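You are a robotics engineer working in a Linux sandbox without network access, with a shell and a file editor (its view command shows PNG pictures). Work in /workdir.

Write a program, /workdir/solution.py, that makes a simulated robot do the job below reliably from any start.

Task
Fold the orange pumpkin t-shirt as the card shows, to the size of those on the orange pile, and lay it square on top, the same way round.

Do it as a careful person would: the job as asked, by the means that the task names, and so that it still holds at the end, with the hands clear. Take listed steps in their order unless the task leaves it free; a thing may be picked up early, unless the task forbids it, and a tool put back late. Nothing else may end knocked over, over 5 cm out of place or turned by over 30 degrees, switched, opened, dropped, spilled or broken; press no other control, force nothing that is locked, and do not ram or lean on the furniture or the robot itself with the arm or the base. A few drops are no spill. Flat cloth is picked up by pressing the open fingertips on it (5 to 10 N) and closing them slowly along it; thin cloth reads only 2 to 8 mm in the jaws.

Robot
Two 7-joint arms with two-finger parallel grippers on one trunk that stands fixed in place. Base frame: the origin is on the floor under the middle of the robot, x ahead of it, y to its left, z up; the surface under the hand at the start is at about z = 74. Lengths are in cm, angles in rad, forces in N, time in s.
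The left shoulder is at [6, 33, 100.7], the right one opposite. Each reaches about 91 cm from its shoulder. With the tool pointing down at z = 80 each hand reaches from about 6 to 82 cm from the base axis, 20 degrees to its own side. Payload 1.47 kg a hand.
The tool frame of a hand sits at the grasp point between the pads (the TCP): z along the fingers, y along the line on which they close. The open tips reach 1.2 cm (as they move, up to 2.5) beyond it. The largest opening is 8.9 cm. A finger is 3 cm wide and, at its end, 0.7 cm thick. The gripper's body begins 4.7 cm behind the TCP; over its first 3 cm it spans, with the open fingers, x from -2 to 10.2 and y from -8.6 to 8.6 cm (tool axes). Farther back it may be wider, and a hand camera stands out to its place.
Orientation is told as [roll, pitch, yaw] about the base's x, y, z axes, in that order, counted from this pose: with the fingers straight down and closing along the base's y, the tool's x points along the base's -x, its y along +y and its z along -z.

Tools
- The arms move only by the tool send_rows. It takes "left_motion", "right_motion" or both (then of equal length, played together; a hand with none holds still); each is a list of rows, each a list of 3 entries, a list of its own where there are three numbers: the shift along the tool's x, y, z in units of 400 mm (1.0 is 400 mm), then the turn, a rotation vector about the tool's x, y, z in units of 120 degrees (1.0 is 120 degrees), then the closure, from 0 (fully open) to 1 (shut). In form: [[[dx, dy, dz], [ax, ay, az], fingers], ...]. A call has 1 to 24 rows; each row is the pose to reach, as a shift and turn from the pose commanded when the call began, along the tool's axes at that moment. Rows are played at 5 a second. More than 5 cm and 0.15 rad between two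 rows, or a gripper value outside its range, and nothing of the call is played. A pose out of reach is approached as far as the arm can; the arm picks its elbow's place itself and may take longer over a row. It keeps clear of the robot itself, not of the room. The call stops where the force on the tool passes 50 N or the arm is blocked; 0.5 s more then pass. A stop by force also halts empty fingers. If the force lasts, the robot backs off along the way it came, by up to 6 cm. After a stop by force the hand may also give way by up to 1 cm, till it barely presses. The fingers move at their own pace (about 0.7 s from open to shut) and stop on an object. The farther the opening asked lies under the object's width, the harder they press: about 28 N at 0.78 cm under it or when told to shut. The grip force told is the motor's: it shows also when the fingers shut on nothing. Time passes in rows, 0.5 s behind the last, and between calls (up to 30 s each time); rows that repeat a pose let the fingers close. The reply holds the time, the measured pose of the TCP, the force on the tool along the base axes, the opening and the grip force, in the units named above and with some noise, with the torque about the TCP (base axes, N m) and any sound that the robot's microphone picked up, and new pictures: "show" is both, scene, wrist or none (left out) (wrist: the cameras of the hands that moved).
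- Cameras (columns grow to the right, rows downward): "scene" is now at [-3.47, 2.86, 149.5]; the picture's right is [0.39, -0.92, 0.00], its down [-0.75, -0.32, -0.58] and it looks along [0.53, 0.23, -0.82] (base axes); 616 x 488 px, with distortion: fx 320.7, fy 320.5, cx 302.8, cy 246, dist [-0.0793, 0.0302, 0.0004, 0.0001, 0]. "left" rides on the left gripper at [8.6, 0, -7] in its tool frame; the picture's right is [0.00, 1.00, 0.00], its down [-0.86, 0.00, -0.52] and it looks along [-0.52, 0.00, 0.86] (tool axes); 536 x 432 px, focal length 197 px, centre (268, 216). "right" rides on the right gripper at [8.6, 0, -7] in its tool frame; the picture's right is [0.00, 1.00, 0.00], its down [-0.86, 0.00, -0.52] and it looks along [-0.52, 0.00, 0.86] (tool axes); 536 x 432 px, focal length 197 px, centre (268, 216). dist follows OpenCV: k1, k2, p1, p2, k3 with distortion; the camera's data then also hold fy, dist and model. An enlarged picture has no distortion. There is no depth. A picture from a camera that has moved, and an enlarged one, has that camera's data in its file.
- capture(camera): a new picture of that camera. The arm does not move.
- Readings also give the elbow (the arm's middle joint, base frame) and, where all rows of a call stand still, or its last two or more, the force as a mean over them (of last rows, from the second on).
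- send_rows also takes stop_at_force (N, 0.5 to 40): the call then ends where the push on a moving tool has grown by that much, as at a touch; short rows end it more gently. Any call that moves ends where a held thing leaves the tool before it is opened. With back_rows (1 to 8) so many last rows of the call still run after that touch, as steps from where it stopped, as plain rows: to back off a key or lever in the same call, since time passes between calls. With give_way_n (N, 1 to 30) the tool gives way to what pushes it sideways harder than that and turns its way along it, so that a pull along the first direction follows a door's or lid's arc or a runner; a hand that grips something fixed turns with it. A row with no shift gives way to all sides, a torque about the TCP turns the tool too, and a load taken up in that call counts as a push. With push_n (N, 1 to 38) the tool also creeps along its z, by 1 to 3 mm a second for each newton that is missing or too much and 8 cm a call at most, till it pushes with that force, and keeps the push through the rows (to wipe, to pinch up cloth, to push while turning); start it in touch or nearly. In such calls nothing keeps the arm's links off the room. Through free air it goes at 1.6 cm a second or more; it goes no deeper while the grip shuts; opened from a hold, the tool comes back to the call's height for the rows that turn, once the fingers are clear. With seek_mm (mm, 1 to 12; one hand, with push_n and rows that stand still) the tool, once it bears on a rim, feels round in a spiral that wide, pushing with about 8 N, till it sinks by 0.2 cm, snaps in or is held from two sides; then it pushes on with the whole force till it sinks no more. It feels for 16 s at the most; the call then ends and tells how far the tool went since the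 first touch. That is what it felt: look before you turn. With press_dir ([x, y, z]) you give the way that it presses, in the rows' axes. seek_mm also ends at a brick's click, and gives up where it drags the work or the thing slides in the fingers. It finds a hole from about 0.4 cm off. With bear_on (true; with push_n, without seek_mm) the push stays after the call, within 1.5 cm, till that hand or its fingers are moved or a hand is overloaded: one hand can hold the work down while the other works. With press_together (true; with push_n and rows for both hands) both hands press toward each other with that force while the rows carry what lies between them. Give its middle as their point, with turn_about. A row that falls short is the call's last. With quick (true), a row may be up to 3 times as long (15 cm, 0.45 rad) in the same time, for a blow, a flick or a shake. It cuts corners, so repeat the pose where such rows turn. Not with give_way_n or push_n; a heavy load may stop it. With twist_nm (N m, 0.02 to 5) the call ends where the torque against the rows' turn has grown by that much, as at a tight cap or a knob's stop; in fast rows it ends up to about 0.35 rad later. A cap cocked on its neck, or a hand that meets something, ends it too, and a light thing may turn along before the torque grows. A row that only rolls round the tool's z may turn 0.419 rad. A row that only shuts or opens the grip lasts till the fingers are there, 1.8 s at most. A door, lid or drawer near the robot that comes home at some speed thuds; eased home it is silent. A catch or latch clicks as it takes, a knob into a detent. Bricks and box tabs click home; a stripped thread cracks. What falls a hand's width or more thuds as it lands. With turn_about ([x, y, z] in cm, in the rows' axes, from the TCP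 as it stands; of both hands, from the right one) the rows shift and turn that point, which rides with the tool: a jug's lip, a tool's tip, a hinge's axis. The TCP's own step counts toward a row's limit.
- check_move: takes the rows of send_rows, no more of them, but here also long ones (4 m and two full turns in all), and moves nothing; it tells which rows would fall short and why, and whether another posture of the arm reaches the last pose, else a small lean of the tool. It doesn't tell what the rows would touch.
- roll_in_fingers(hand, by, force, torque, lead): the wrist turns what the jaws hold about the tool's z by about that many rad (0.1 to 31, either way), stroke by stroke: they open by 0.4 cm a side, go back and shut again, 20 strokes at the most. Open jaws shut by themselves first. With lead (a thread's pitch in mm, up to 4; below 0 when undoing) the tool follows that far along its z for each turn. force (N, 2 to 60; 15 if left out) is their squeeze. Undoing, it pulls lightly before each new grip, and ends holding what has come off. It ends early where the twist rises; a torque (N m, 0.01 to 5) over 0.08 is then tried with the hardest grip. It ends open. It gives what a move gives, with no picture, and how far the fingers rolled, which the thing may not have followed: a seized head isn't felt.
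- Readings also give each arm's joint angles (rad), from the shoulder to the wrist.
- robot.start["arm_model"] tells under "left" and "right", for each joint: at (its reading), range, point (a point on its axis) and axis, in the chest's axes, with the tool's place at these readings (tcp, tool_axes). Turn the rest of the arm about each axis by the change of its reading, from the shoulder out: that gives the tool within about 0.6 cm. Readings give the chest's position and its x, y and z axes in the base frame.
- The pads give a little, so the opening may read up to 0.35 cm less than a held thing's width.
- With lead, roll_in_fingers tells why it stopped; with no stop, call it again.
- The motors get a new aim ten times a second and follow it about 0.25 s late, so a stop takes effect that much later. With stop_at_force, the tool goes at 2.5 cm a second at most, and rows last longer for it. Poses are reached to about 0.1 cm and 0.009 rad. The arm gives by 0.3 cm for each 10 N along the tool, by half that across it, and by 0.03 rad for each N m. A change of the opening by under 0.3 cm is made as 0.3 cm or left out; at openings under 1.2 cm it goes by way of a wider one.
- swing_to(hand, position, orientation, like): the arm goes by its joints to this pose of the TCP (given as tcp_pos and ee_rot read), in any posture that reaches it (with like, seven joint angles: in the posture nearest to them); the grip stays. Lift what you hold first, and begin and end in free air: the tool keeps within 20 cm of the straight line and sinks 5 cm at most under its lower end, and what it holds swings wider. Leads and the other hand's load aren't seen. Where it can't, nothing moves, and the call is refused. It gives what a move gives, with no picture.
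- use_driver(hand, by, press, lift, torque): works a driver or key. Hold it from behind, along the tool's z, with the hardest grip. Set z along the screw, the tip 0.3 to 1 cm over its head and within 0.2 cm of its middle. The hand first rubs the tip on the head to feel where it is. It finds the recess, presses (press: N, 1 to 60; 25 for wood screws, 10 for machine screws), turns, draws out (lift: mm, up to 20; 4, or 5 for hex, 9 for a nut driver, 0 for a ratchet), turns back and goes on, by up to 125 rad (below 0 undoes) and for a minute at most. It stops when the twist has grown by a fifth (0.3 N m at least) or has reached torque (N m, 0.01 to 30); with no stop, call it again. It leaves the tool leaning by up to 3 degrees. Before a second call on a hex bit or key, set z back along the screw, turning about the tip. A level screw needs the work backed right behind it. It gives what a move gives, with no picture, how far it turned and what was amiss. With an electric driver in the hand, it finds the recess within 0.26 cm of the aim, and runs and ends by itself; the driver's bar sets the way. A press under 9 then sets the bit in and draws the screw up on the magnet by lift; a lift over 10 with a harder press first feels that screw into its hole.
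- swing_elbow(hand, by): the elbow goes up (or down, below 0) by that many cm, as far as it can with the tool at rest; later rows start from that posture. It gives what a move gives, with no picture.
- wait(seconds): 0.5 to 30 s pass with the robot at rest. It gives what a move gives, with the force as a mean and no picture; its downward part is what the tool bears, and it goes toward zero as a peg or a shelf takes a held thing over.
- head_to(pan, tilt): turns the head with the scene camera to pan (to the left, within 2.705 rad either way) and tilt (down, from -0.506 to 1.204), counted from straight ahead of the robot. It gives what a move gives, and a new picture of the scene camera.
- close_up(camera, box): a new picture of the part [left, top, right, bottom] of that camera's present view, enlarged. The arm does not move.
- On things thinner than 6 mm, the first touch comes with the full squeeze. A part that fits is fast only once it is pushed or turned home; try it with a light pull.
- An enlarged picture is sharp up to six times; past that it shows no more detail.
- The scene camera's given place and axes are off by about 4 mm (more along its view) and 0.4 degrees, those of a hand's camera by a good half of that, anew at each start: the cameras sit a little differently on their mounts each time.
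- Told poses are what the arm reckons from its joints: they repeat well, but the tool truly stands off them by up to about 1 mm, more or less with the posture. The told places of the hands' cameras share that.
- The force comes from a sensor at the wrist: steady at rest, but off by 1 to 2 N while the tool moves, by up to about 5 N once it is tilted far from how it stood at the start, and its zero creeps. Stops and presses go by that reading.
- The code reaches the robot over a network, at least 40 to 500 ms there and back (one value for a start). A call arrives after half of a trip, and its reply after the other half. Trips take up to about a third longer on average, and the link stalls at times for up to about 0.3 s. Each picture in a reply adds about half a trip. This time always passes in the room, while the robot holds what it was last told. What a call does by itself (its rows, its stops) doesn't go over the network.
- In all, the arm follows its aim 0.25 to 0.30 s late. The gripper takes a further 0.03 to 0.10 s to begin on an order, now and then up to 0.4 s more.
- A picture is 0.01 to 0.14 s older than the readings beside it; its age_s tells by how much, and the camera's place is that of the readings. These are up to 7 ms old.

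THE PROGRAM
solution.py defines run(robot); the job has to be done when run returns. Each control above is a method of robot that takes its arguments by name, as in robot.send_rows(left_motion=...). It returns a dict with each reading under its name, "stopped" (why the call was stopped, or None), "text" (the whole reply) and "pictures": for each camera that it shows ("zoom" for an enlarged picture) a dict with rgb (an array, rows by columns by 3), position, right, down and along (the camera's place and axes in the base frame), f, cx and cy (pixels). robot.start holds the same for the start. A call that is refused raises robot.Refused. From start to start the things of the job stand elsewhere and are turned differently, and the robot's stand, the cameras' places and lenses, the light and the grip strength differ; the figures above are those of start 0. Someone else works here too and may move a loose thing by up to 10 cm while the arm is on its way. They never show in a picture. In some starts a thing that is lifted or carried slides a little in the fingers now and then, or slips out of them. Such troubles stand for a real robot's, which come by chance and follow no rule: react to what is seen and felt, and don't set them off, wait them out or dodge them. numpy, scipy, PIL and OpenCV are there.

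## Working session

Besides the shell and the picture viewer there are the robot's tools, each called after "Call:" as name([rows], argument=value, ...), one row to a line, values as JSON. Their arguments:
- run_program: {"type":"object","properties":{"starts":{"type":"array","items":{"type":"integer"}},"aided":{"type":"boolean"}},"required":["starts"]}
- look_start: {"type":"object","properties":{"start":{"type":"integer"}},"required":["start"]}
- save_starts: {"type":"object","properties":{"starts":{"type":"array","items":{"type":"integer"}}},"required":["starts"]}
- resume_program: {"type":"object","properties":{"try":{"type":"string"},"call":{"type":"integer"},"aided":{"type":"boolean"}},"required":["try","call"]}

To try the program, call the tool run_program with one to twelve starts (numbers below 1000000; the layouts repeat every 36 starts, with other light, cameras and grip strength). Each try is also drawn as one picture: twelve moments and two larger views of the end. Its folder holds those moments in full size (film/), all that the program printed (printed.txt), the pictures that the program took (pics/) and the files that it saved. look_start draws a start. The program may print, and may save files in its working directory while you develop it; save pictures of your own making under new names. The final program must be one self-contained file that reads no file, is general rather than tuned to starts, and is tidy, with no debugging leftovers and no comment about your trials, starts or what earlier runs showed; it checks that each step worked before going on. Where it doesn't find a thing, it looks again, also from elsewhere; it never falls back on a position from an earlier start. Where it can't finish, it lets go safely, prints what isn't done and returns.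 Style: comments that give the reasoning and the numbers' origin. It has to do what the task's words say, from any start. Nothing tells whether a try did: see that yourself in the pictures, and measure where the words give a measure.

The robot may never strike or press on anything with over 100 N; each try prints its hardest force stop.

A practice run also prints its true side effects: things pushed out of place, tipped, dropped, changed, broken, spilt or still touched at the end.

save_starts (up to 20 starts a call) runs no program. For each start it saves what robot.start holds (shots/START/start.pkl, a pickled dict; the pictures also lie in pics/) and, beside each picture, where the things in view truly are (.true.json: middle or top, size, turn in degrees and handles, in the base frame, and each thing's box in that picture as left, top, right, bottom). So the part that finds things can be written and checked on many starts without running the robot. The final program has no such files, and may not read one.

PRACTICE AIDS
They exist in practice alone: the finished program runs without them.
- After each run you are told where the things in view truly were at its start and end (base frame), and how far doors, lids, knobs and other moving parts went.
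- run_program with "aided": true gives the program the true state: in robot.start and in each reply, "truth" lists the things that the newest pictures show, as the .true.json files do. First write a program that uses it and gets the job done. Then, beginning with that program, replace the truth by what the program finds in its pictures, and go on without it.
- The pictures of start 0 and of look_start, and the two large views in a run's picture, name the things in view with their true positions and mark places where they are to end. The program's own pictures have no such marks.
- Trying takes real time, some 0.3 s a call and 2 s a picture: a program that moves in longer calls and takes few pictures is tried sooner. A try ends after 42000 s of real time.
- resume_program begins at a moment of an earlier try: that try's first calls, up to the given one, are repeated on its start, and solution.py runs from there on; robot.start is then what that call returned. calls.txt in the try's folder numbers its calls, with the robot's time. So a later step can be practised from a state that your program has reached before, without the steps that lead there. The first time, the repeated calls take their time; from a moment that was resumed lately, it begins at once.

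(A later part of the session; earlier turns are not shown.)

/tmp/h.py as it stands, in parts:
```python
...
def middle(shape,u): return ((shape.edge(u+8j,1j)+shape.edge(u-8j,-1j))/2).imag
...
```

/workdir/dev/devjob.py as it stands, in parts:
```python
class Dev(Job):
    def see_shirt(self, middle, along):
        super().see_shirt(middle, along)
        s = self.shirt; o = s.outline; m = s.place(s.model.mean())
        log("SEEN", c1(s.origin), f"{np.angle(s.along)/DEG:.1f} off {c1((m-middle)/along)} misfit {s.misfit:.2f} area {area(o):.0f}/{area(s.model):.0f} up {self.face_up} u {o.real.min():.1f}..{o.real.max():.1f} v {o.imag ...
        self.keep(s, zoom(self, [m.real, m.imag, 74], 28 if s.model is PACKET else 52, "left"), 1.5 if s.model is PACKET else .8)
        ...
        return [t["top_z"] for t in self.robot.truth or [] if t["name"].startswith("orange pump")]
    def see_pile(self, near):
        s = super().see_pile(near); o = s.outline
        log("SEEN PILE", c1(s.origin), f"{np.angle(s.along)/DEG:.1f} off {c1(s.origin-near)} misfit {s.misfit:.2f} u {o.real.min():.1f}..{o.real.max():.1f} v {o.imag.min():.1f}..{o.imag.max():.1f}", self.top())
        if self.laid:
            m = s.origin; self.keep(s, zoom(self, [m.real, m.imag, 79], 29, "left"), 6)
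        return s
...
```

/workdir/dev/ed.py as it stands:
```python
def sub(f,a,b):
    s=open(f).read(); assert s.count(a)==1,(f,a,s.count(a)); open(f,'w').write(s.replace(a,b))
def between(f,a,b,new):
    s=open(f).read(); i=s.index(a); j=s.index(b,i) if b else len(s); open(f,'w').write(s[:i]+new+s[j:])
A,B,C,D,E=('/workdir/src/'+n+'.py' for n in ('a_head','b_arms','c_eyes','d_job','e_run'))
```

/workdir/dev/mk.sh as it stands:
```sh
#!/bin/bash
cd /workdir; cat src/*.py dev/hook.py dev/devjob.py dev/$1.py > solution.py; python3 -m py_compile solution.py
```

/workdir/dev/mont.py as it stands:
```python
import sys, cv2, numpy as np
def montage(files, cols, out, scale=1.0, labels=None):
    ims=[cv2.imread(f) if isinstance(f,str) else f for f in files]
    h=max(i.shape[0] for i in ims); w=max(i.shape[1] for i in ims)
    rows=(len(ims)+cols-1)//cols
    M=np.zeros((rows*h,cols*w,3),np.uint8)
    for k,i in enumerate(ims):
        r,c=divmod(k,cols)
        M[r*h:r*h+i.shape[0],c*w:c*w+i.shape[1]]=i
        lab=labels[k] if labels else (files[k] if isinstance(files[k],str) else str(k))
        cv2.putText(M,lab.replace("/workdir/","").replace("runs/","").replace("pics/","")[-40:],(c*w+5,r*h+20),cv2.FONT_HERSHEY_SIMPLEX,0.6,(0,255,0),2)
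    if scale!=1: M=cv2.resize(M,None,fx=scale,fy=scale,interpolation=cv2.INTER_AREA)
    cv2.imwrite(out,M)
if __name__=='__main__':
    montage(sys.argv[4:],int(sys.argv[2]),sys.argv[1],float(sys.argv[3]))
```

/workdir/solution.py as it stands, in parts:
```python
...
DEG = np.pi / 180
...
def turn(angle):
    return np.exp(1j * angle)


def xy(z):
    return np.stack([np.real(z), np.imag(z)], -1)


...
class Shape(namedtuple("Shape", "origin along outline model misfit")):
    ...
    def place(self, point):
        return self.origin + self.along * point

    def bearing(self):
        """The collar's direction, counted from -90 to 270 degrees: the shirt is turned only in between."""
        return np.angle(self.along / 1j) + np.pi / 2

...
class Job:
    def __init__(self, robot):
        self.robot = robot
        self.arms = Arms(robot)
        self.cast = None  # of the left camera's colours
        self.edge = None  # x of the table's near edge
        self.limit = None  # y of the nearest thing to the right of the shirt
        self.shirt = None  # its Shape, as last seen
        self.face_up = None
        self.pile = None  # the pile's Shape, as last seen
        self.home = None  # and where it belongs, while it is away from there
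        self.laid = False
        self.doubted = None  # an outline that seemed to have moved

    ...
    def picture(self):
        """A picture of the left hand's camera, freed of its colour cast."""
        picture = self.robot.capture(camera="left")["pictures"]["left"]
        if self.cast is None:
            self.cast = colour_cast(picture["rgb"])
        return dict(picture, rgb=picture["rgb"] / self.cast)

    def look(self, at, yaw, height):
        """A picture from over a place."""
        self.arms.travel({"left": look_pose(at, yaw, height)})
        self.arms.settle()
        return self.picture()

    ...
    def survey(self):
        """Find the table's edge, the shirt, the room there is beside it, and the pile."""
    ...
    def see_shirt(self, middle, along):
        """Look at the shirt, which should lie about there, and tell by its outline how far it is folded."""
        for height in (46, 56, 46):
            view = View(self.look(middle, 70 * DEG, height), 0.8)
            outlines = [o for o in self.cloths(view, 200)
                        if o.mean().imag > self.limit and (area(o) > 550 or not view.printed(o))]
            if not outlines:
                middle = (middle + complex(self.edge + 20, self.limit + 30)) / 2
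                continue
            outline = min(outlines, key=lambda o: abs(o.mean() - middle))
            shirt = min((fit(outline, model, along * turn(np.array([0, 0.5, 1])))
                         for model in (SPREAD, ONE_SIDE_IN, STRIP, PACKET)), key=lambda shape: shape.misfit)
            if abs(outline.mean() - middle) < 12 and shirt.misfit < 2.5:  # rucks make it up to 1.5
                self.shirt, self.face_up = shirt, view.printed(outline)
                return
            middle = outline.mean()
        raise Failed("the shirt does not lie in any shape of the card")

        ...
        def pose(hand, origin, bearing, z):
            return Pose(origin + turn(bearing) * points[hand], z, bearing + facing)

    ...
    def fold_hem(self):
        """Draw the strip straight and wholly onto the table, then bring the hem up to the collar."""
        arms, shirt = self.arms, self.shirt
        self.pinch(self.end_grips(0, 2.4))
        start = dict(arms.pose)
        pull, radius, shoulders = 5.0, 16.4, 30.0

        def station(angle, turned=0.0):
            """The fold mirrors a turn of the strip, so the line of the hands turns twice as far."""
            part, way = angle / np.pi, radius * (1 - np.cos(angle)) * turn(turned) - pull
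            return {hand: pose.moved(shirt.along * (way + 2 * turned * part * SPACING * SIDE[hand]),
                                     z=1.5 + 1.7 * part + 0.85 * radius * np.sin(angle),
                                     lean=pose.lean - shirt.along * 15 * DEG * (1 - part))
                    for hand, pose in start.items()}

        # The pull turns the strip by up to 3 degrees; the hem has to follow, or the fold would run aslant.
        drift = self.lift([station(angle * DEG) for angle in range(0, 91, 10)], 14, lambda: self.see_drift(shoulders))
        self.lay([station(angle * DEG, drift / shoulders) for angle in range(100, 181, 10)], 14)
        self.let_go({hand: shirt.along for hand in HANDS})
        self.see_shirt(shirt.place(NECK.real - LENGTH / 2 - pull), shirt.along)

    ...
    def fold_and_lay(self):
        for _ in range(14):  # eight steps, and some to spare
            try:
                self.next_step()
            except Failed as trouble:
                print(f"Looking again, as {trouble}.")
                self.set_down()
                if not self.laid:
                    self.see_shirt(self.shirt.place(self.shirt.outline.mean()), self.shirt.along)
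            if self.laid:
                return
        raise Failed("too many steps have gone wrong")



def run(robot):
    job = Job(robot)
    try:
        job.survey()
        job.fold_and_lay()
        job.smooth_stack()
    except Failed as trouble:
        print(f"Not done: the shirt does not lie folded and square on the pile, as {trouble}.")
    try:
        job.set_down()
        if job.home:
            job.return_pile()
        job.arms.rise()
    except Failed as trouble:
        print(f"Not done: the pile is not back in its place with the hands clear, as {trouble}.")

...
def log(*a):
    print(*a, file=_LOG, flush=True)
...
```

Call:
run_program(starts=[76,82,109,72,88], aided=true)

```text
start 76: the program ran to its end; ended at 357 s after 188 calls; force stops 0; side effects: none; picture: runs/038_start76/film.png
truly, at the start (base frame, cm): orange pumpkin t-shirt middle [57.8, 29.9, 74.2], its own corners (two of the hem, then the upper outer ends) [[36.1, 43.2, 74.2], [38.6, 13.2, 74.2], [69.8, 7.9, 74.3], [65.9, 53.7, 74.3]], the middle of its top edge [75.7, 31.5, 74.2], 100% lying open; fudge bar middle [49.5, -12.5, 75.1], turned -4.0 degrees; orange treat box left inner wall middle [50.0, -24.2, 74.1], turned to 0.0 degrees (shut 90.0, open 0.0); orange treat box left wall top middle [50.0, -26.9, 74.1], turned to 0.0 degrees (shut 90.0, open 0.0); folded pumpkin t-shirt middle [49.5, 63.8, 77.0], turned -91.0 degrees; folded pumpkin t-shirt middle [48.9, 63.2, 75.0], turned -94.0 degrees; orange treat box left outer wall middle [50.0, -29.7, 74.1], turned to -0.0 degrees (shut 90.0, open 0.0); orange treat box left front ear middle [42.4, -30.3, 74.1], turned to -0.0 degrees (shut 90.0, open 0.0)
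truly, at the end (base frame, cm): orange pumpkin t-shirt middle [48.7, 63.6, 79.2], its own corners (two of the hem, then the upper outer ends) [[59.3, 68.5, 79.2], [58.0, 60.7, 79.0], [52.7, 66.3, 79.2], [48.1, 60.3, 79.2]], the middle of its top edge [58.7, 63.7, 78.9], 28% lying open; orange treat box left front ear middle [42.4, -30.3, 74.1], turned to -0.0 degrees (shut 90.0, open 0.0); orange treat box left wall top middle [50.0, -26.9, 74.1], turned to 0.0 degrees (shut 90.0, open 0.0); orange treat box left inner wall middle [50.0, -24.2, 74.1], turned to 0.0 degrees (shut 90.0, open 0.0); orange treat box left outer wall middle [50.0, -29.7, 74.1], turned to -0.0 degrees (shut 90.0, open 0.0); orange treat box front wall middle [42.3, -41.0, 74.1], turned to 0.0 degrees (shut 90.0, open 0.0); fudge bar middle [49.5, -12.5, 75.1], turned -4.0 degrees; folded pumpkin t-shirt middle [49.9, 63.8, 77.0], turned -92.0 degrees; orange treat box middle [50.0, -41.0, 74.1], turned -90.0 degrees; orange treat box left back ear middle [57.6, -30.3, 74.1], turned to 0.0 degrees (shut 90.0, open 0.0); folded pumpkin t-shirt middle [49.3, 63.3, 75.0], turned -95.0 degrees; orange treat box right front ear middle [42.4, -51.8, 74.1], turned to -0.0 degrees (shut 90.0, open 0.0); orange treat box back wall middle [57.7, -41.0, 74.1], turned to -0.0 degrees (shut 90.0, open 0.0); orange treat box right outer wall middle [50.0, -52.3, 74.1], turned to -0.0 degrees (shut 90.0, open 0.0); orange treat box left lid wing middle [65.4, -31.6, 74.1], turned to 0.0 degrees (shut 90.0, open 0.0); orange treat box right wall top middle [50.0, -55.1, 74.1], turned to 0.0 degrees (shut 90.0, open 0.0)
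truly, parts that move: orange treat box left inner wall turns from 90 (shut) to 0 (open) degrees: 0 at the start, 0 to 0 on the way, 0 at the end; orange treat box left wall top turns from 90 (shut) to 0 (open) degrees: 0 at the start, 0 to 0 on the way, 0 at the end; orange treat box left outer wall turns from 90 (shut) to 0 (open) degrees: -0 at the start, -0 to -0 on the way, -0 at the end; orange treat box left front ear turns from 90 (shut) to 0 (open) degrees: -0 at the start, -0 to -0 on the way, -0 at the end; orange treat box left back ear turns from 90 (shut) to 0 (open) degrees: 0 at the start, 0 to 0 on the way, 0 at the end; orange treat box left lid wing turns from 90 (shut) to 0 (open) degrees: 0 at the start, 0 to 0 on the way, 0 at the end; orange treat box front wall turns from 90 (shut) to 0 (open) degrees: 0 at the start, 0 to 0 on the way, 0 at the end; orange treat box back wall turns from 90 (shut) to 0 (open) degrees: -0 at the start, -0 to -0 on the way, -0 at the end
The stack measures 17.0 x 19.0 cm; its edges are within 0.6 cm of the pile's.

start 82: the program ran to its end; ended at 354 s after 188 calls; force stops 0; side effects: none; picture: runs/038_start82/film.png
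truly, at the start (base frame, cm): orange pumpkin t-shirt middle [49.6, 37.9, 74.2], its own corners (two of the hem, then the upper outer ends) [[27.4, 50.3, 74.2], [31.0, 20.5, 74.2], [62.4, 16.2, 74.3], [56.8, 61.9, 74.3]], the middle of its top edge [67.5, 40.0, 74.2], 100% lying open; fudge bar middle [39.5, -2.5, 75.1], turned -4.0 degrees; orange treat box left inner wall middle [40.0, -14.2, 74.1], turned to 0.0 degrees (shut 90.0, open 0.0); orange treat box left wall top middle [40.0, -16.9, 74.1], turned to 0.0 degrees (shut 90.0, open 0.0); orange treat box left back ear middle [47.6, -20.2, 74.1], turned to 0.0 degrees (shut 90.0, open 0.0); orange treat box left outer wall middle [40.0, -19.7, 74.1], turned to -0.0 degrees (shut 90.0, open 0.0); orange treat box left lid wing middle [55.4, -21.5, 74.1], turned to 0.0 degrees (shut 90.0, open 0.0); orange treat box left front ear middle [32.4, -20.2, 74.1], turned to -0.0 degrees (shut 90.0, open 0.0)
truly, at the end (base frame, cm): orange pumpkin t-shirt middle [38.7, 75.1, 79.2], its own corners (two of the hem, then the upper outer ends) [[47.9, 80.5, 78.7], [49.7, 72.5, 79.0], [42.3, 80.2, 79.5], [39.3, 70.5, 79.0]], the middle of its top edge [48.3, 77.2, 79.0], 26% lying open; orange treat box front wall middle [32.3, -31.0, 74.1], turned to 0.0 degrees (shut 90.0, open 0.0); orange treat box middle [40.0, -31.0, 74.1], turned -90.0 degrees; orange treat box left front ear middle [32.4, -20.2, 74.1], turned to -0.0 degrees (shut 90.0, open 0.0); orange treat box left outer wall middle [40.0, -19.7, 74.1], turned to -0.0 degrees (shut 90.0, open 0.0); orange treat box left wall top middle [40.0, -16.9, 74.1], turned to 0.0 degrees (shut 90.0, open 0.0); orange treat box back wall middle [47.7, -31.0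, 74.1], turned to -0.0 degrees (shut 90.0, open 0.0); orange treat box left inner wall middle [40.0, -14.2, 74.1], turned to 0.0 degrees (shut 90.0, open 0.0); orange treat box left back ear middle [47.6, -20.2, 74.1], turned to 0.0 degrees (shut 90.0, open 0.0); orange treat box right front ear middle [32.4, -41.8, 74.1], turned to -0.0 degrees (shut 90.0, open 0.0); orange treat box right outer wall middle [40.0, -42.3, 74.1], turned to -0.0 degrees (shut 90.0, open 0.0); orange treat box right wall top middle [40.0, -45.1, 74.1], turned to 0.0 degrees (shut 90.0, open 0.0); orange treat box right back ear middle [47.6, -41.8, 74.1], turned to 0.0 degrees (shut 90.0, open 0.0); folded pumpkin t-shirt middle [40.3, 74.8, 77.0], turned -85.0 degrees; orange treat box lid middle [55.2, -31.0, 74.1], turned to -0.0 degrees (shut 90.0, open 0.0); orange treat box left lid wing middle [55.4, -21.5, 74.1], turned to 0.0 degrees (shut 90.0, open 0.0)
truly, parts that move: orange treat box left inner wall turns from 90 (shut) to 0 (open) degrees: 0 at the start, 0 to 0 on the way, 0 at the end; orange treat box left wall top turns from 90 (shut) to 0 (open) degrees: 0 at the start, 0 to 0 on the way, 0 at the end; orange treat box left back ear turns from 90 (shut) to 0 (open) degrees: 0 at the start, 0 to 0 on the way, 0 at the end; orange treat box left outer wall turns from 90 (shut) to 0 (open) degrees: -0 at the start, -0 to -0 on the way, -0 at the end; orange treat box left lid wing turns from 90 (shut) to 0 (open) degrees: 0 at the start, 0 to 0 on the way, 0 at the end; orange treat box left front ear turns from 90 (shut) to 0 (open) degrees: -0 at the start, -0 to -0 on the way, -0 at the end; orange treat box back wall turns from 90 (shut) to 0 (open) degrees: -0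 at the start, -0 to -0 on the way, -0 at the end; orange treat box lid turns from 90 (shut) to 0 (open) degrees: -0 at the start, -0 to -0 on the way, -0 at the end
The stack measures 16.6 x 19.7 cm; its edges are within 1.2 cm of the pile's.

start 109: the program ran to its end; ended at 386 s after 188 calls; force stops 0; side effects: none; picture: runs/038_start109/film.png
truly, at the start (base frame, cm): orange pumpkin t-shirt middle [60.7, 35.1, 74.2], its own corners (two of the hem, then the upper outer ends) [[39.4, 49.0, 74.2], [41.1, 19.0, 74.2], [72.0, 12.7, 74.3], [69.5, 58.7, 74.3]], the middle of its top edge [78.7, 36.1, 74.2], 100% lying open; fudge bar middle [49.5, -7.5, 75.1], turned -4.0 degrees; orange treat box left inner wall middle [50.0, -19.2, 74.1], turned to 0.0 degrees (shut 90.0, open 0.0); orange treat box left wall top middle [50.0, -21.9, 74.1], turned to 0.0 degrees (shut 90.0, open 0.0); folded pumpkin t-shirt middle [51.5, 70.1, 77.0], turned -90.0 degrees; orange treat box left outer wall middle [50.0, -24.7, 74.1], turned to -0.0 degrees (shut 90.0, open 0.0); folded pumpkin t-shirt middle [51.0, 69.4, 75.0], turned -93.0 degrees; orange treat box left front ear middle [42.4, -25.2, 74.1], turned to -0.0 degrees (shut 90.0, open 0.0); orange treat box left back ear middle [57.6, -25.2, 74.1], turned to 0.0 degrees (shut 90.0, open 0.0)
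truly, at the end (base frame, cm): orange pumpkin t-shirt middle [50.8, 69.4, 79.2], its own corners (two of the hem, then the upper outer ends) [[59.8, 74.6, 78.6], [58.0, 66.8, 79.0], [53.7, 73.8, 79.4], [52.5, 65.9, 79.1]], the middle of its top edge [61.4, 68.9, 77.4], 28% lying open; orange treat box left front ear middle [42.4, -25.2, 74.1], turned to -0.0 degrees (shut 90.0, open 0.0); orange treat box front wall middle [42.3, -36.0, 74.1], turned to 0.0 degrees (shut 90.0, open 0.0); orange treat box left outer wall middle [50.0, -24.7, 74.1], turned to -0.0 degrees (shut 90.0, open 0.0); orange treat box left wall top middle [50.0, -21.9, 74.1], turned to 0.0 degrees (shut 90.0, open 0.0); orange treat box left inner wall middle [50.0, -19.2, 74.1], turned to 0.0 degrees (shut 90.0, open 0.0); orange treat box middle [50.0, -36.0, 74.1], turned -90.0 degrees; folded pumpkin t-shirt middle [50.7, 70.0, 77.0], turned -87.0 degrees; orange treat box right front ear middle [42.4, -46.8, 74.1], turned to -0.0 degrees (shut 90.0, open 0.0); orange treat box left back ear middle [57.6, -25.2, 74.1], turned to 0.0 degrees (shut 90.0, open 0.0); folded pumpkin t-shirt middle [50.3, 69.4, 75.0], turned -90.0 degrees; fudge bar middle [49.5, -7.5, 75.1], turned -4.0 degrees; orange treat box back wall middle [57.7, -36.0, 74.1], turned to -0.0 degrees (shut 90.0, open 0.0); orange treat box right outer wall middle [50.0, -47.3, 74.1], turned to -0.0 degrees (shut 90.0, open 0.0); orange treat box right wall top middle [50.0, -50.1, 74.1], turned to 0.0 degrees (shut 90.0, open 0.0); orange treat box right inner wall middle [50.0, -52.8, 74.1], turned to 0.0 degrees (shut 90.0, open 0.0)
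truly, parts that move: orange treat box left inner wall turns from 90 (shut) to 0 (open) degrees: 0 at the start, 0 to 0 on the way, 0 at the end; orange treat box left wall top turns from 90 (shut) to 0 (open) degrees: 0 at the start, 0 to 0 on the way, 0 at the end; orange treat box left outer wall turns from 90 (shut) to 0 (open) degrees: -0 at the start, -0 to -0 on the way, -0 at the end; orange treat box left front ear turns from 90 (shut) to 0 (open) degrees: -0 at the start, -0 to -0 on the way, -0 at the end; orange treat box left back ear turns from 90 (shut) to 0 (open) degrees: 0 at the start, 0 to 0 on the way, 0 at the end; orange treat box left lid wing turns from 90 (shut) to 0 (open) degrees: 0 at the start, 0 to 0 on the way, 0 at the end; orange treat box front wall turns from 90 (shut) to 0 (open) degrees: 0 at the start, 0 to 0 on the way, 0 at the end; orange treat box back wall turns from 90 (shut) to 0 (open) degrees: -0 at the start, -0 to -0 on the way, -0 at the end
The stack measures 17.2 x 20.4 cm; its edges are within 2.2 cm of the pile's.
Not done: the shirt does not lie folded and square on the pile, as its size or its edges are off.

start 72: the program ran to its end; ended at 341 s after 188 calls; force stops 0; side effects: none; picture: runs/038_start72/film.png
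truly, at the start (base frame, cm): orange pumpkin t-shirt middle [53.3, 29.8, 74.2], its own corners (two of the hem, then the upper outer ends) [[32.2, 44.1, 74.2], [33.4, 14.0, 74.2], [64.2, 7.2, 74.3], [62.5, 53.2, 74.3]], the middle of its top edge [71.3, 30.5, 74.2], 100% lying open; fudge bar middle [44.5, -12.5, 75.1], turned -4.0 degrees; orange treat box left inner wall middle [45.0, -24.2, 74.1], turned to 0.0 degrees (shut 90.0, open 0.0); folded pumpkin t-shirt middle [45.6, 66.3, 77.0], turned -87.0 degrees; orange treat box left wall top middle [45.0, -26.9, 74.1], turned to 0.0 degrees (shut 90.0, open 0.0); folded pumpkin t-shirt middle [45.2, 65.6, 75.0], turned -90.0 degrees; orange treat box left outer wall middle [45.0, -29.7, 74.1], turned to -0.0 degrees (shut 90.0, open 0.0); orange treat box left back ear middle [52.6, -30.2, 74.1], turned to 0.0 degrees (shut 90.0, open 0.0); orange treat box left front ear middle [37.4, -30.2, 74.1], turned to -0.0 degrees (shut 90.0, open 0.0); orange treat box left lid wing middle [60.4, -31.5, 74.1], turned to 0.0 degrees (shut 90.0, open 0.0)
truly, at the end (base frame, cm): orange pumpkin t-shirt middle [44.9, 66.4, 79.2], its own corners (two of the hem, then the upper outer ends) [[54.6, 70.7, 78.9], [54.2, 65.5, 78.2], [48.5, 69.2, 79.8], [46.1, 61.6, 79.1]], the middle of its top edge [55.1, 66.6, 78.7], 27% lying open; orange treat box left front ear middle [37.4, -30.2, 74.1], turned to -0.0 degrees (shut 90.0, open 0.0); orange treat box left wall top middle [45.0, -26.9, 74.1], turned to 0.0 degrees (shut 90.0, open 0.0); orange treat box left inner wall middle [45.0, -24.2, 74.1], turned to 0.0 degrees (shut 90.0, open 0.0); orange treat box left outer wall middle [45.0, -29.7, 74.1], turned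 to -0.0 degrees (shut 90.0, open 0.0); orange treat box front wall middle [37.3, -41.0, 74.1], turned to 0.0 degrees (shut 90.0, open 0.0); fudge bar middle [44.5, -12.5, 75.1], turned -4.0 degrees; orange treat box middle [45.0, -41.0, 74.1], turned -90.0 degrees; orange treat box left back ear middle [52.6, -30.2, 74.1], turned to 0.0 degrees (shut 90.0, open 0.0); folded pumpkin t-shirt middle [46.4, 66.6, 77.0], turned -86.0 degrees; orange treat box back wall middle [52.7, -41.0, 74.1], turned to -0.0 degrees (shut 90.0, open 0.0); folded pumpkin t-shirt middle [46.0, 66.1, 75.0], turned -88.0 degrees; orange treat box right front ear middle [37.4, -51.8, 74.1], turned to -0.0 degrees (shut 90.0, open 0.0); orange treat box left lid wing middle [60.4, -31.5, 74.1], turned to 0.0 degrees (shut 90.0, open 0.0); orange treat box right outer wall middle [45.0, -52.3, 74.1], turned to -0.0 degrees (shut 90.0, open 0.0); orange treat box lid middle [60.2, -41.0, 74.1], turned to -0.0 degrees (shut 90.0, open 0.0)
truly, parts that move: orange treat box left inner wall turns from 90 (shut) to 0 (open) degrees: 0 at the start, 0 to 0 on the way, 0 at the end; orange treat box left wall top turns from 90 (shut) to 0 (open) degrees: 0 at the start, 0 to 0 on the way, 0 at the end; orange treat box left outer wall turns from 90 (shut) to 0 (open) degrees: -0 at the start, -0 to -0 on the way, -0 at the end; orange treat box left back ear turns from 90 (shut) to 0 (open) degrees: 0 at the start, 0 to 0 on the way, 0 at the end; orange treat box left front ear turns from 90 (shut) to 0 (open) degrees: -0 at the start, -0 to -0 on the way, -0 at the end; orange treat box left lid wing turns from 90 (shut) to 0 (open) degrees: 0 at the start, 0 to 0 on the way, 0 at the end; orange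 treat box back wall turns from 90 (shut) to 0 (open) degrees: -0 at the start, -0 to -0 on the way, -0 at the end; orange treat box front wall turns from 90 (shut) to 0 (open) degrees: 0 at the start, 0 to 0 on the way, 0 at the end
The stack measures 16.8 x 19.5 cm; its edges are within 1.0 cm of the pile's.

start 88: the program ran to its end; ended at 343 s after 189 calls; force stops 0; side effects: none; picture: runs/038_start88/film.png
truly, at the start (base frame, cm): orange pumpkin t-shirt middle [55.1, 26.1, 74.2], its own corners (two of the hem, then the upper outer ends) [[33.9, 40.3, 74.2], [35.3, 10.2, 74.2], [66.2, 3.6, 74.3], [64.2, 49.6, 74.3]], the middle of its top edge [73.1, 26.9, 74.2], 100% lying open; fudge bar middle [44.5, -12.5, 75.1], turned -4.0 degrees; orange treat box left inner wall middle [45.0, -24.2, 74.1], turned to 0.0 degrees (shut 90.0, open 0.0); folded pumpkin t-shirt middle [47.2, 64.8, 77.0], turned -94.0 degrees; folded pumpkin t-shirt middle [46.5, 64.1, 75.0], turned -97.0 degrees; orange treat box left wall top middle [45.0, -26.9, 74.1], turned to 0.0 degrees (shut 90.0, open 0.0); orange treat box left outer wall middle [45.0, -29.7, 74.1], turned to -0.0 degrees (shut 90.0, open 0.0); orange treat box left back ear middle [52.6, -30.2, 74.1], turned to 0.0 degrees (shut 90.0, open 0.0); orange treat box left front ear middle [37.4, -30.2, 74.1], turned to -0.0 degrees (shut 90.0, open 0.0)
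truly, at the end (base frame, cm): orange pumpkin t-shirt middle [46.0, 64.7, 79.1], its own corners (two of the hem, then the upper outer ends) [[56.5, 65.9, 78.7], [56.8, 62.5, 79.0], [49.5, 68.8, 79.6], [46.5, 59.7, 79.0]], the middle of its top edge [55.3, 64.0, 79.4], 26% lying open; orange treat box left front ear middle [37.4, -30.2, 74.1], turned to -0.0 degrees (shut 90.0, open 0.0); orange treat box left wall top middle [45.0, -26.9, 74.1], turned to 0.0 degrees (shut 90.0, open 0.0); orange treat box left outer wall middle [45.0, -29.7, 74.1], turned to -0.0 degrees (shut 90.0, open 0.0); orange treat box left inner wall middle [45.0, -24.2, 74.1], turned to 0.0 degrees (shut 90.0, open 0.0); orange treat box front wall middle [37.3, -41.0, 74.1], turned to 0.0 degrees (shut 90.0, open 0.0); fudge bar middle [44.5, -12.5, 75.1], turned -4.0 degrees; orange treat box middle [45.0, -41.0, 74.1], turned -90.0 degrees; orange treat box left back ear middle [52.6, -30.2, 74.1], turned to 0.0 degrees (shut 90.0, open 0.0); folded pumpkin t-shirt middle [48.4, 64.5, 77.0], turned -93.0 degrees; orange treat box back wall middle [52.7, -41.0, 74.1], turned to -0.0 degrees (shut 90.0, open 0.0); folded pumpkin t-shirt middle [47.7, 64.0, 75.0], turned -95.0 degrees; orange treat box right front ear middle [37.4, -51.8, 74.1], turned to -0.0 degrees (shut 90.0, open 0.0); orange treat box left lid wing middle [60.4, -31.5, 74.1], turned to 0.0 degrees (shut 90.0, open 0.0); orange treat box right outer wall middle [45.0, -52.3, 74.1], turned to -0.0 degrees (shut 90.0, open 0.0); orange treat box lid middle [60.2, -41.0, 74.1], turned to -0.0 degrees (shut 90.0, open 0.0)
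truly, parts that move: orange treat box left inner wall turns from 90 (shut) to 0 (open) degrees: 0 at the start, 0 to 0 on the way, 0 at the end; orange treat box left wall top turns from 90 (shut) to 0 (open) degrees: 0 at the start, 0 to 0 on the way, 0 at the end; orange treat box left outer wall turns from 90 (shut) to 0 (open) degrees: -0 at the start, -0 to -0 on the way, -0 at the end; orange treat box left back ear turns from 90 (shut) to 0 (open) degrees: 0 at the start, 0 to 0 on the way, 0 at the end; orange treat box left front ear turns from 90 (shut) to 0 (open) degrees: -0 at the start, -0 to -0 on the way, -0 at the end; orange treat box left lid wing turns from 90 (shut) to 0 (open) degrees: 0 at the start, 0 to 0 on the way, 0 at the end; orange treat box back wall turns from 90 (shut) to 0 (open) degrees: -0 at the start, -0 to -0 on the way, -0 at the end; orange treat box front wall turns from 90 (shut) to 0 (open) degrees: 0 at the start, 0 to 0 on the way, 0 at the end
The stack measures 16.2 x 19.3 cm; its edges are within 1.4 cm of the pile's.
```

```bash
cd /workdir && for s in 76 82 109 72 88; do echo == $s; grep -E "NOTE drift|SEEN \(" runs/038_start$s/log.txt | sed -n '1p;5,7p' | cut -c1-125; grep "SEEN PILE" runs/038_start$s/log.txt | sed -n '4p' | cut -c1-120; done; python3 dev/mont.py /tmp/a.png 5 0.72 runs/038_start{76,82,109,72,88}/k01.png runs/038_start{76,82,109,72,88}/k05.png runs/038_start{76,82,109,72,88}/k06.png runs/038_start{76,82,109,72,88}/k08.png
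```

```text
== 76
SEEN (47.6,-1.5) 70.0 off (-0.5,2.0) misfit 1.24 area 1116/1279 up False u 0.3..38.9 v -22.2..21.4 [76.5]
SEEN (71.7,2.6) -179.9 off (-1.1,-0.3) misfit 1.20 area 543/651 up False u 1.3..36.9 v -8.2..8.0 [77.5]
NOTE drift -1.75
SEEN (44.9,4.0) 179.1 off (1.1,-1.3) misfit 0.39 area 297/310 up False u -9.9..9.4 v -8.2..8.4 [77.7]
SEEN PILE (48.8,23.8) 2.1 off (-0.1,-0.0) misfit 0.38 u -9.9..9.4 v -8.6..8.4 [80.9]
== 82
SEEN (37.8,8.1) 70.7 off (-0.8,1.8) misfit 1.00 area 1137/1279 up False u 0.8..39.2 v -22.2..21.5 [76.3]
SEEN (61.5,12.6) -180.0 off (-0.9,-0.3) misfit 1.36 area 521/651 up False u 1.9..36.7 v -7.8..7.8 [77.2]
NOTE drift -0.21
SEEN (34.8,12.9) -179.5 off (1.0,-0.2) misfit 0.66 area 273/310 up False u -9.6..9.0 v -8.1..7.9 [78.4]
SEEN PILE (48.5,33.9) 2.7 off (-0.5,0.6) misfit 0.51 u -10.0..9.4 v -8.6..8.1 [81.0]
== 109
SEEN (49.0,7.0) 70.2 off (-0.7,0.5) misfit 0.65 area 1195/1279 up False u 0.3..39.4 v -21.8..22.5 [76.0]
SEEN (71.9,11.5) 179.8 off (-1.3,-0.1) misfit 1.03 area 570/651 up False u 0.9..37.1 v -8.7..8.5 [77.2]
NOTE drift -1.57
SEEN (46.1,13.1) 178.0 off (0.0,-1.4) misfit 0.31 area 298/310 up False u -10.1..9.6 v -8.5..8.4 [77.7]
SEEN PILE (50.0,32.8) -3.3 off (0.9,-0.3) misfit 0.38 u -10.2..10.0 v -8.4..8.8 [81.1]
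== 72
SEEN (42.5,-1.7) 70.3 off (-0.5,2.0) misfit 0.89 area 1156/1279 up False u 0.7..39.2 v -22.3..21.6 [76.2]
SEEN (66.4,2.2) 179.3 off (-1.0,-0.3) misfit 1.24 area 540/651 up False u 1.3..36.9 v -8.2..8.2 [77.8]
NOTE drift -1.42
SEEN (39.2,4.0) 177.5 off (1.5,-1.3) misfit 0.51 area 285/310 up False u -9.9..9.0 v -8.5..8.5 [78.4]
SEEN PILE (48.6,23.7) -0.6 off (-0.4,0.0) misfit 0.36 u -10.0..9.5 v -8.3..8.2 [80.7]
== 88
SEEN (42.4,-2.9) 68.5 off (-1.2,1.0) misfit 0.74 area 1176/1279 up False u 0.5..39.2 v -22.7..22.6 [75.6]
SEEN (66.2,1.6) 179.4 off (-1.0,-0.1) misfit 1.25 area 533/651 up False u 1.6..36.9 v -8.0..7.8 [77.8]
NOTE drift -0.19
SEEN (38.9,2.3) 179.7 off (1.6,-0.4) misfit 0.60 area 288/310 up False u -10.1..9.5 v -7.9..7.9 [78.5]
SEEN PILE (47.9,22.6) 0.7 off (-1.0,0.1) misfit 0.48 u -9.9..9.4 v -8.3..8.0 [81.0]
```

View /tmp/a.png

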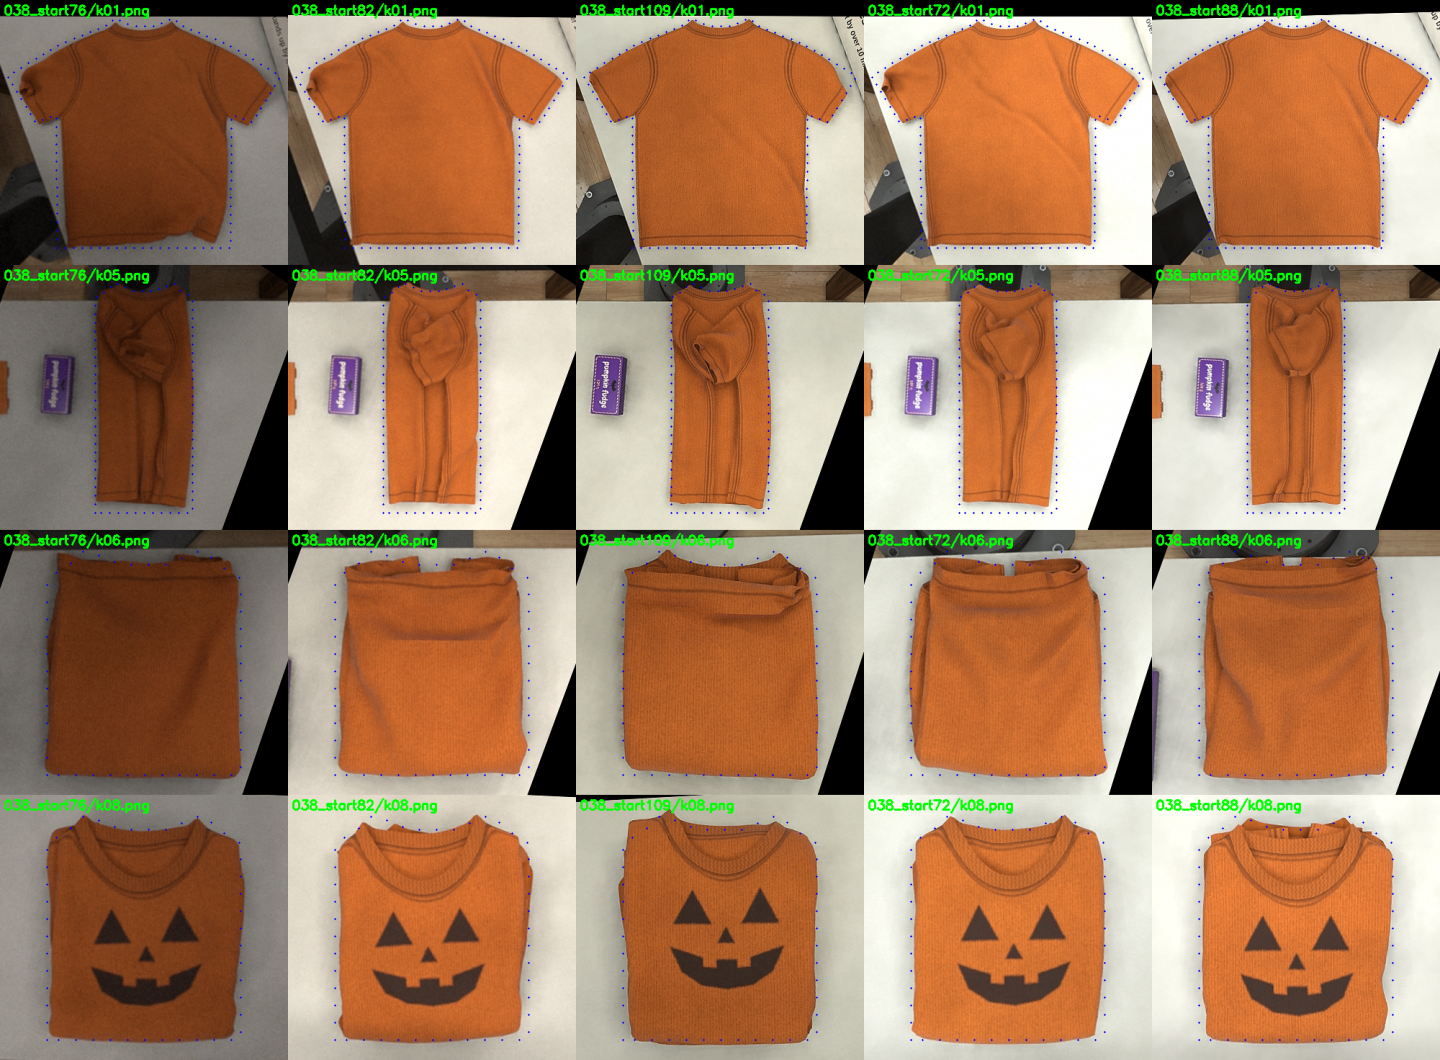

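```bash
cd /workdir && python3 - <<'E'
import sys; sys.path.insert(0,'dev')
from ed import *
sub(D,'''        self.cast = None  # of the left camera's colours
''','''        self.cast = None  # of the left camera's colours
        self.error = 0j  # of what it shows, with the hand at yaw 0
''')
sub(D,'''freed of its colour cast."""''','''freed of its colour cast and its error."""''')
sub(D,'''        return dict(picture, rgb=picture["rgb"] / self.cast)''','''        error = [*xy(self.error * turn(self.arms.pose["left"].yaw)), 0]
        return dict(picture, rgb=picture["rgb"] / self.cast, position=np.subtract(picture["position"], error))''')
sub(D,'def see_shirt(self, middle, along):','def see_shirt(self, middle, along, yaw=70 * DEG):')
sub(D,'self.look(middle, 70 * DEG, height)','self.look(middle, yaw, height)')
sub(D,'''    def see_pile(self, near):''','''    def calibrate(self):
        """The camera sits a little off its told place, which shifts all it shows by up to 1 cm.
        That shift turns with the hand, so two looks at the shirt with the hand turned tell it."""
        yaws = np.array([70, -50]) * DEG
        middles = []
        for yaw in yaws:
            self.see_shirt(self.shirt.middle(), self.shirt.along, yaw)
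            middles.append(self.shirt.middle())
        error = (np.diff(middles) / np.diff(turn(yaws))).item()
        if abs(error) < 1.2:  # else the shirt has been moved in between
            self.error = error
            self.shirt = self.shirt._replace(origin=self.shirt.origin - error * turn(yaws[-1]))

    def see_pile(self, near):''')
sub(C,'''    def bearing(self):''','''    def middle(self):
        return self.place(self.model.mean())

    def bearing(self):''')
sub(D,'self.see_shirt(self.shirt.place(self.shirt.outline.mean()), self.shirt.along)','self.see_shirt(self.shirt.middle(), self.shirt.along)')
sub(E,'''        job.survey()
''','''        job.survey()
        job.calibrate()
''')
sub(D,'5.0, 16.4, 30.0','5.0, 16.2, 30.0')
sub('dev/devjob.py','''    def see_shirt(self, middle, along):
        super().see_shirt(middle, along)
''','''    def calibrate(self):
        super().calibrate(); t = [x for x in self.robot.truth or [] if x["name"].startswith("orange pump")]
        if t:
            c = t[0]["own_corners"]; hem = complex(c[0][0] + c[1][0], c[0][1] + c[1][1]) / 2
            log(f"NOTE error {self.error:.2f} left {self.shirt.origin - hem:.2f}")
    def see_shirt(self, middle, along, *yaw):
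        super().see_shirt(middle, along, *yaw)
        if yaw: return
''')
E
dev/mk.sh t_all; python3 dev/fake.py solution.py 29 -10 42+76j turn_onto_pile:pinch:pile-5+0j | cut -c1-100; grep -A6 "keep_pile" /tmp/fk/start7/log.txt | cut -c1-150 | head -12
```

```text
The stack measures 16.0 x 18.2 cm; its edges are within 4.4 cm of the pile's.
Not done: the shirt does not lie folded and square on the pile, as its size or its edges are off.
{'look/travel': 6.0, 'flip/travel': 5.7, 'flip': 3.6, 'turn_strip/look/travel': 4.7, 'fold_hem/trave
t 319 pile (42+76j) shirt None roll {'left': [-1.56, 2.88], 'right': [-2.55, 2.63]} {'flipl': 0, 'fl
136 capture turn_onto_pile/lift/keep_pile_in_sight/picture t=None w=3
strays 0.20
137 send_rows turn_onto_pile/lay t=233.79999999999995 w=3
     l [58.1, 27.0, 97.6] F[0, 0, 0] g0.3 q[0.0, 0.0, 0.0, 2.0, 0.0, 1.0, 1.66]
     r [58.1, 14.6, 97.6] F[0, 0, 0] g0.3 q[0.0, 0.0, 0.0, 2.0, 0.0, 1.0, 2.37]
138 send_rows turn_onto_pile/lay t=237.29999999999995 w=3
     l [41.4, 27.0, 83.0] F[0, 0, 0] g0.3 q[0.0, 0.0, 0.0, 2.0, 0.0, 1.0, 1.72]
```

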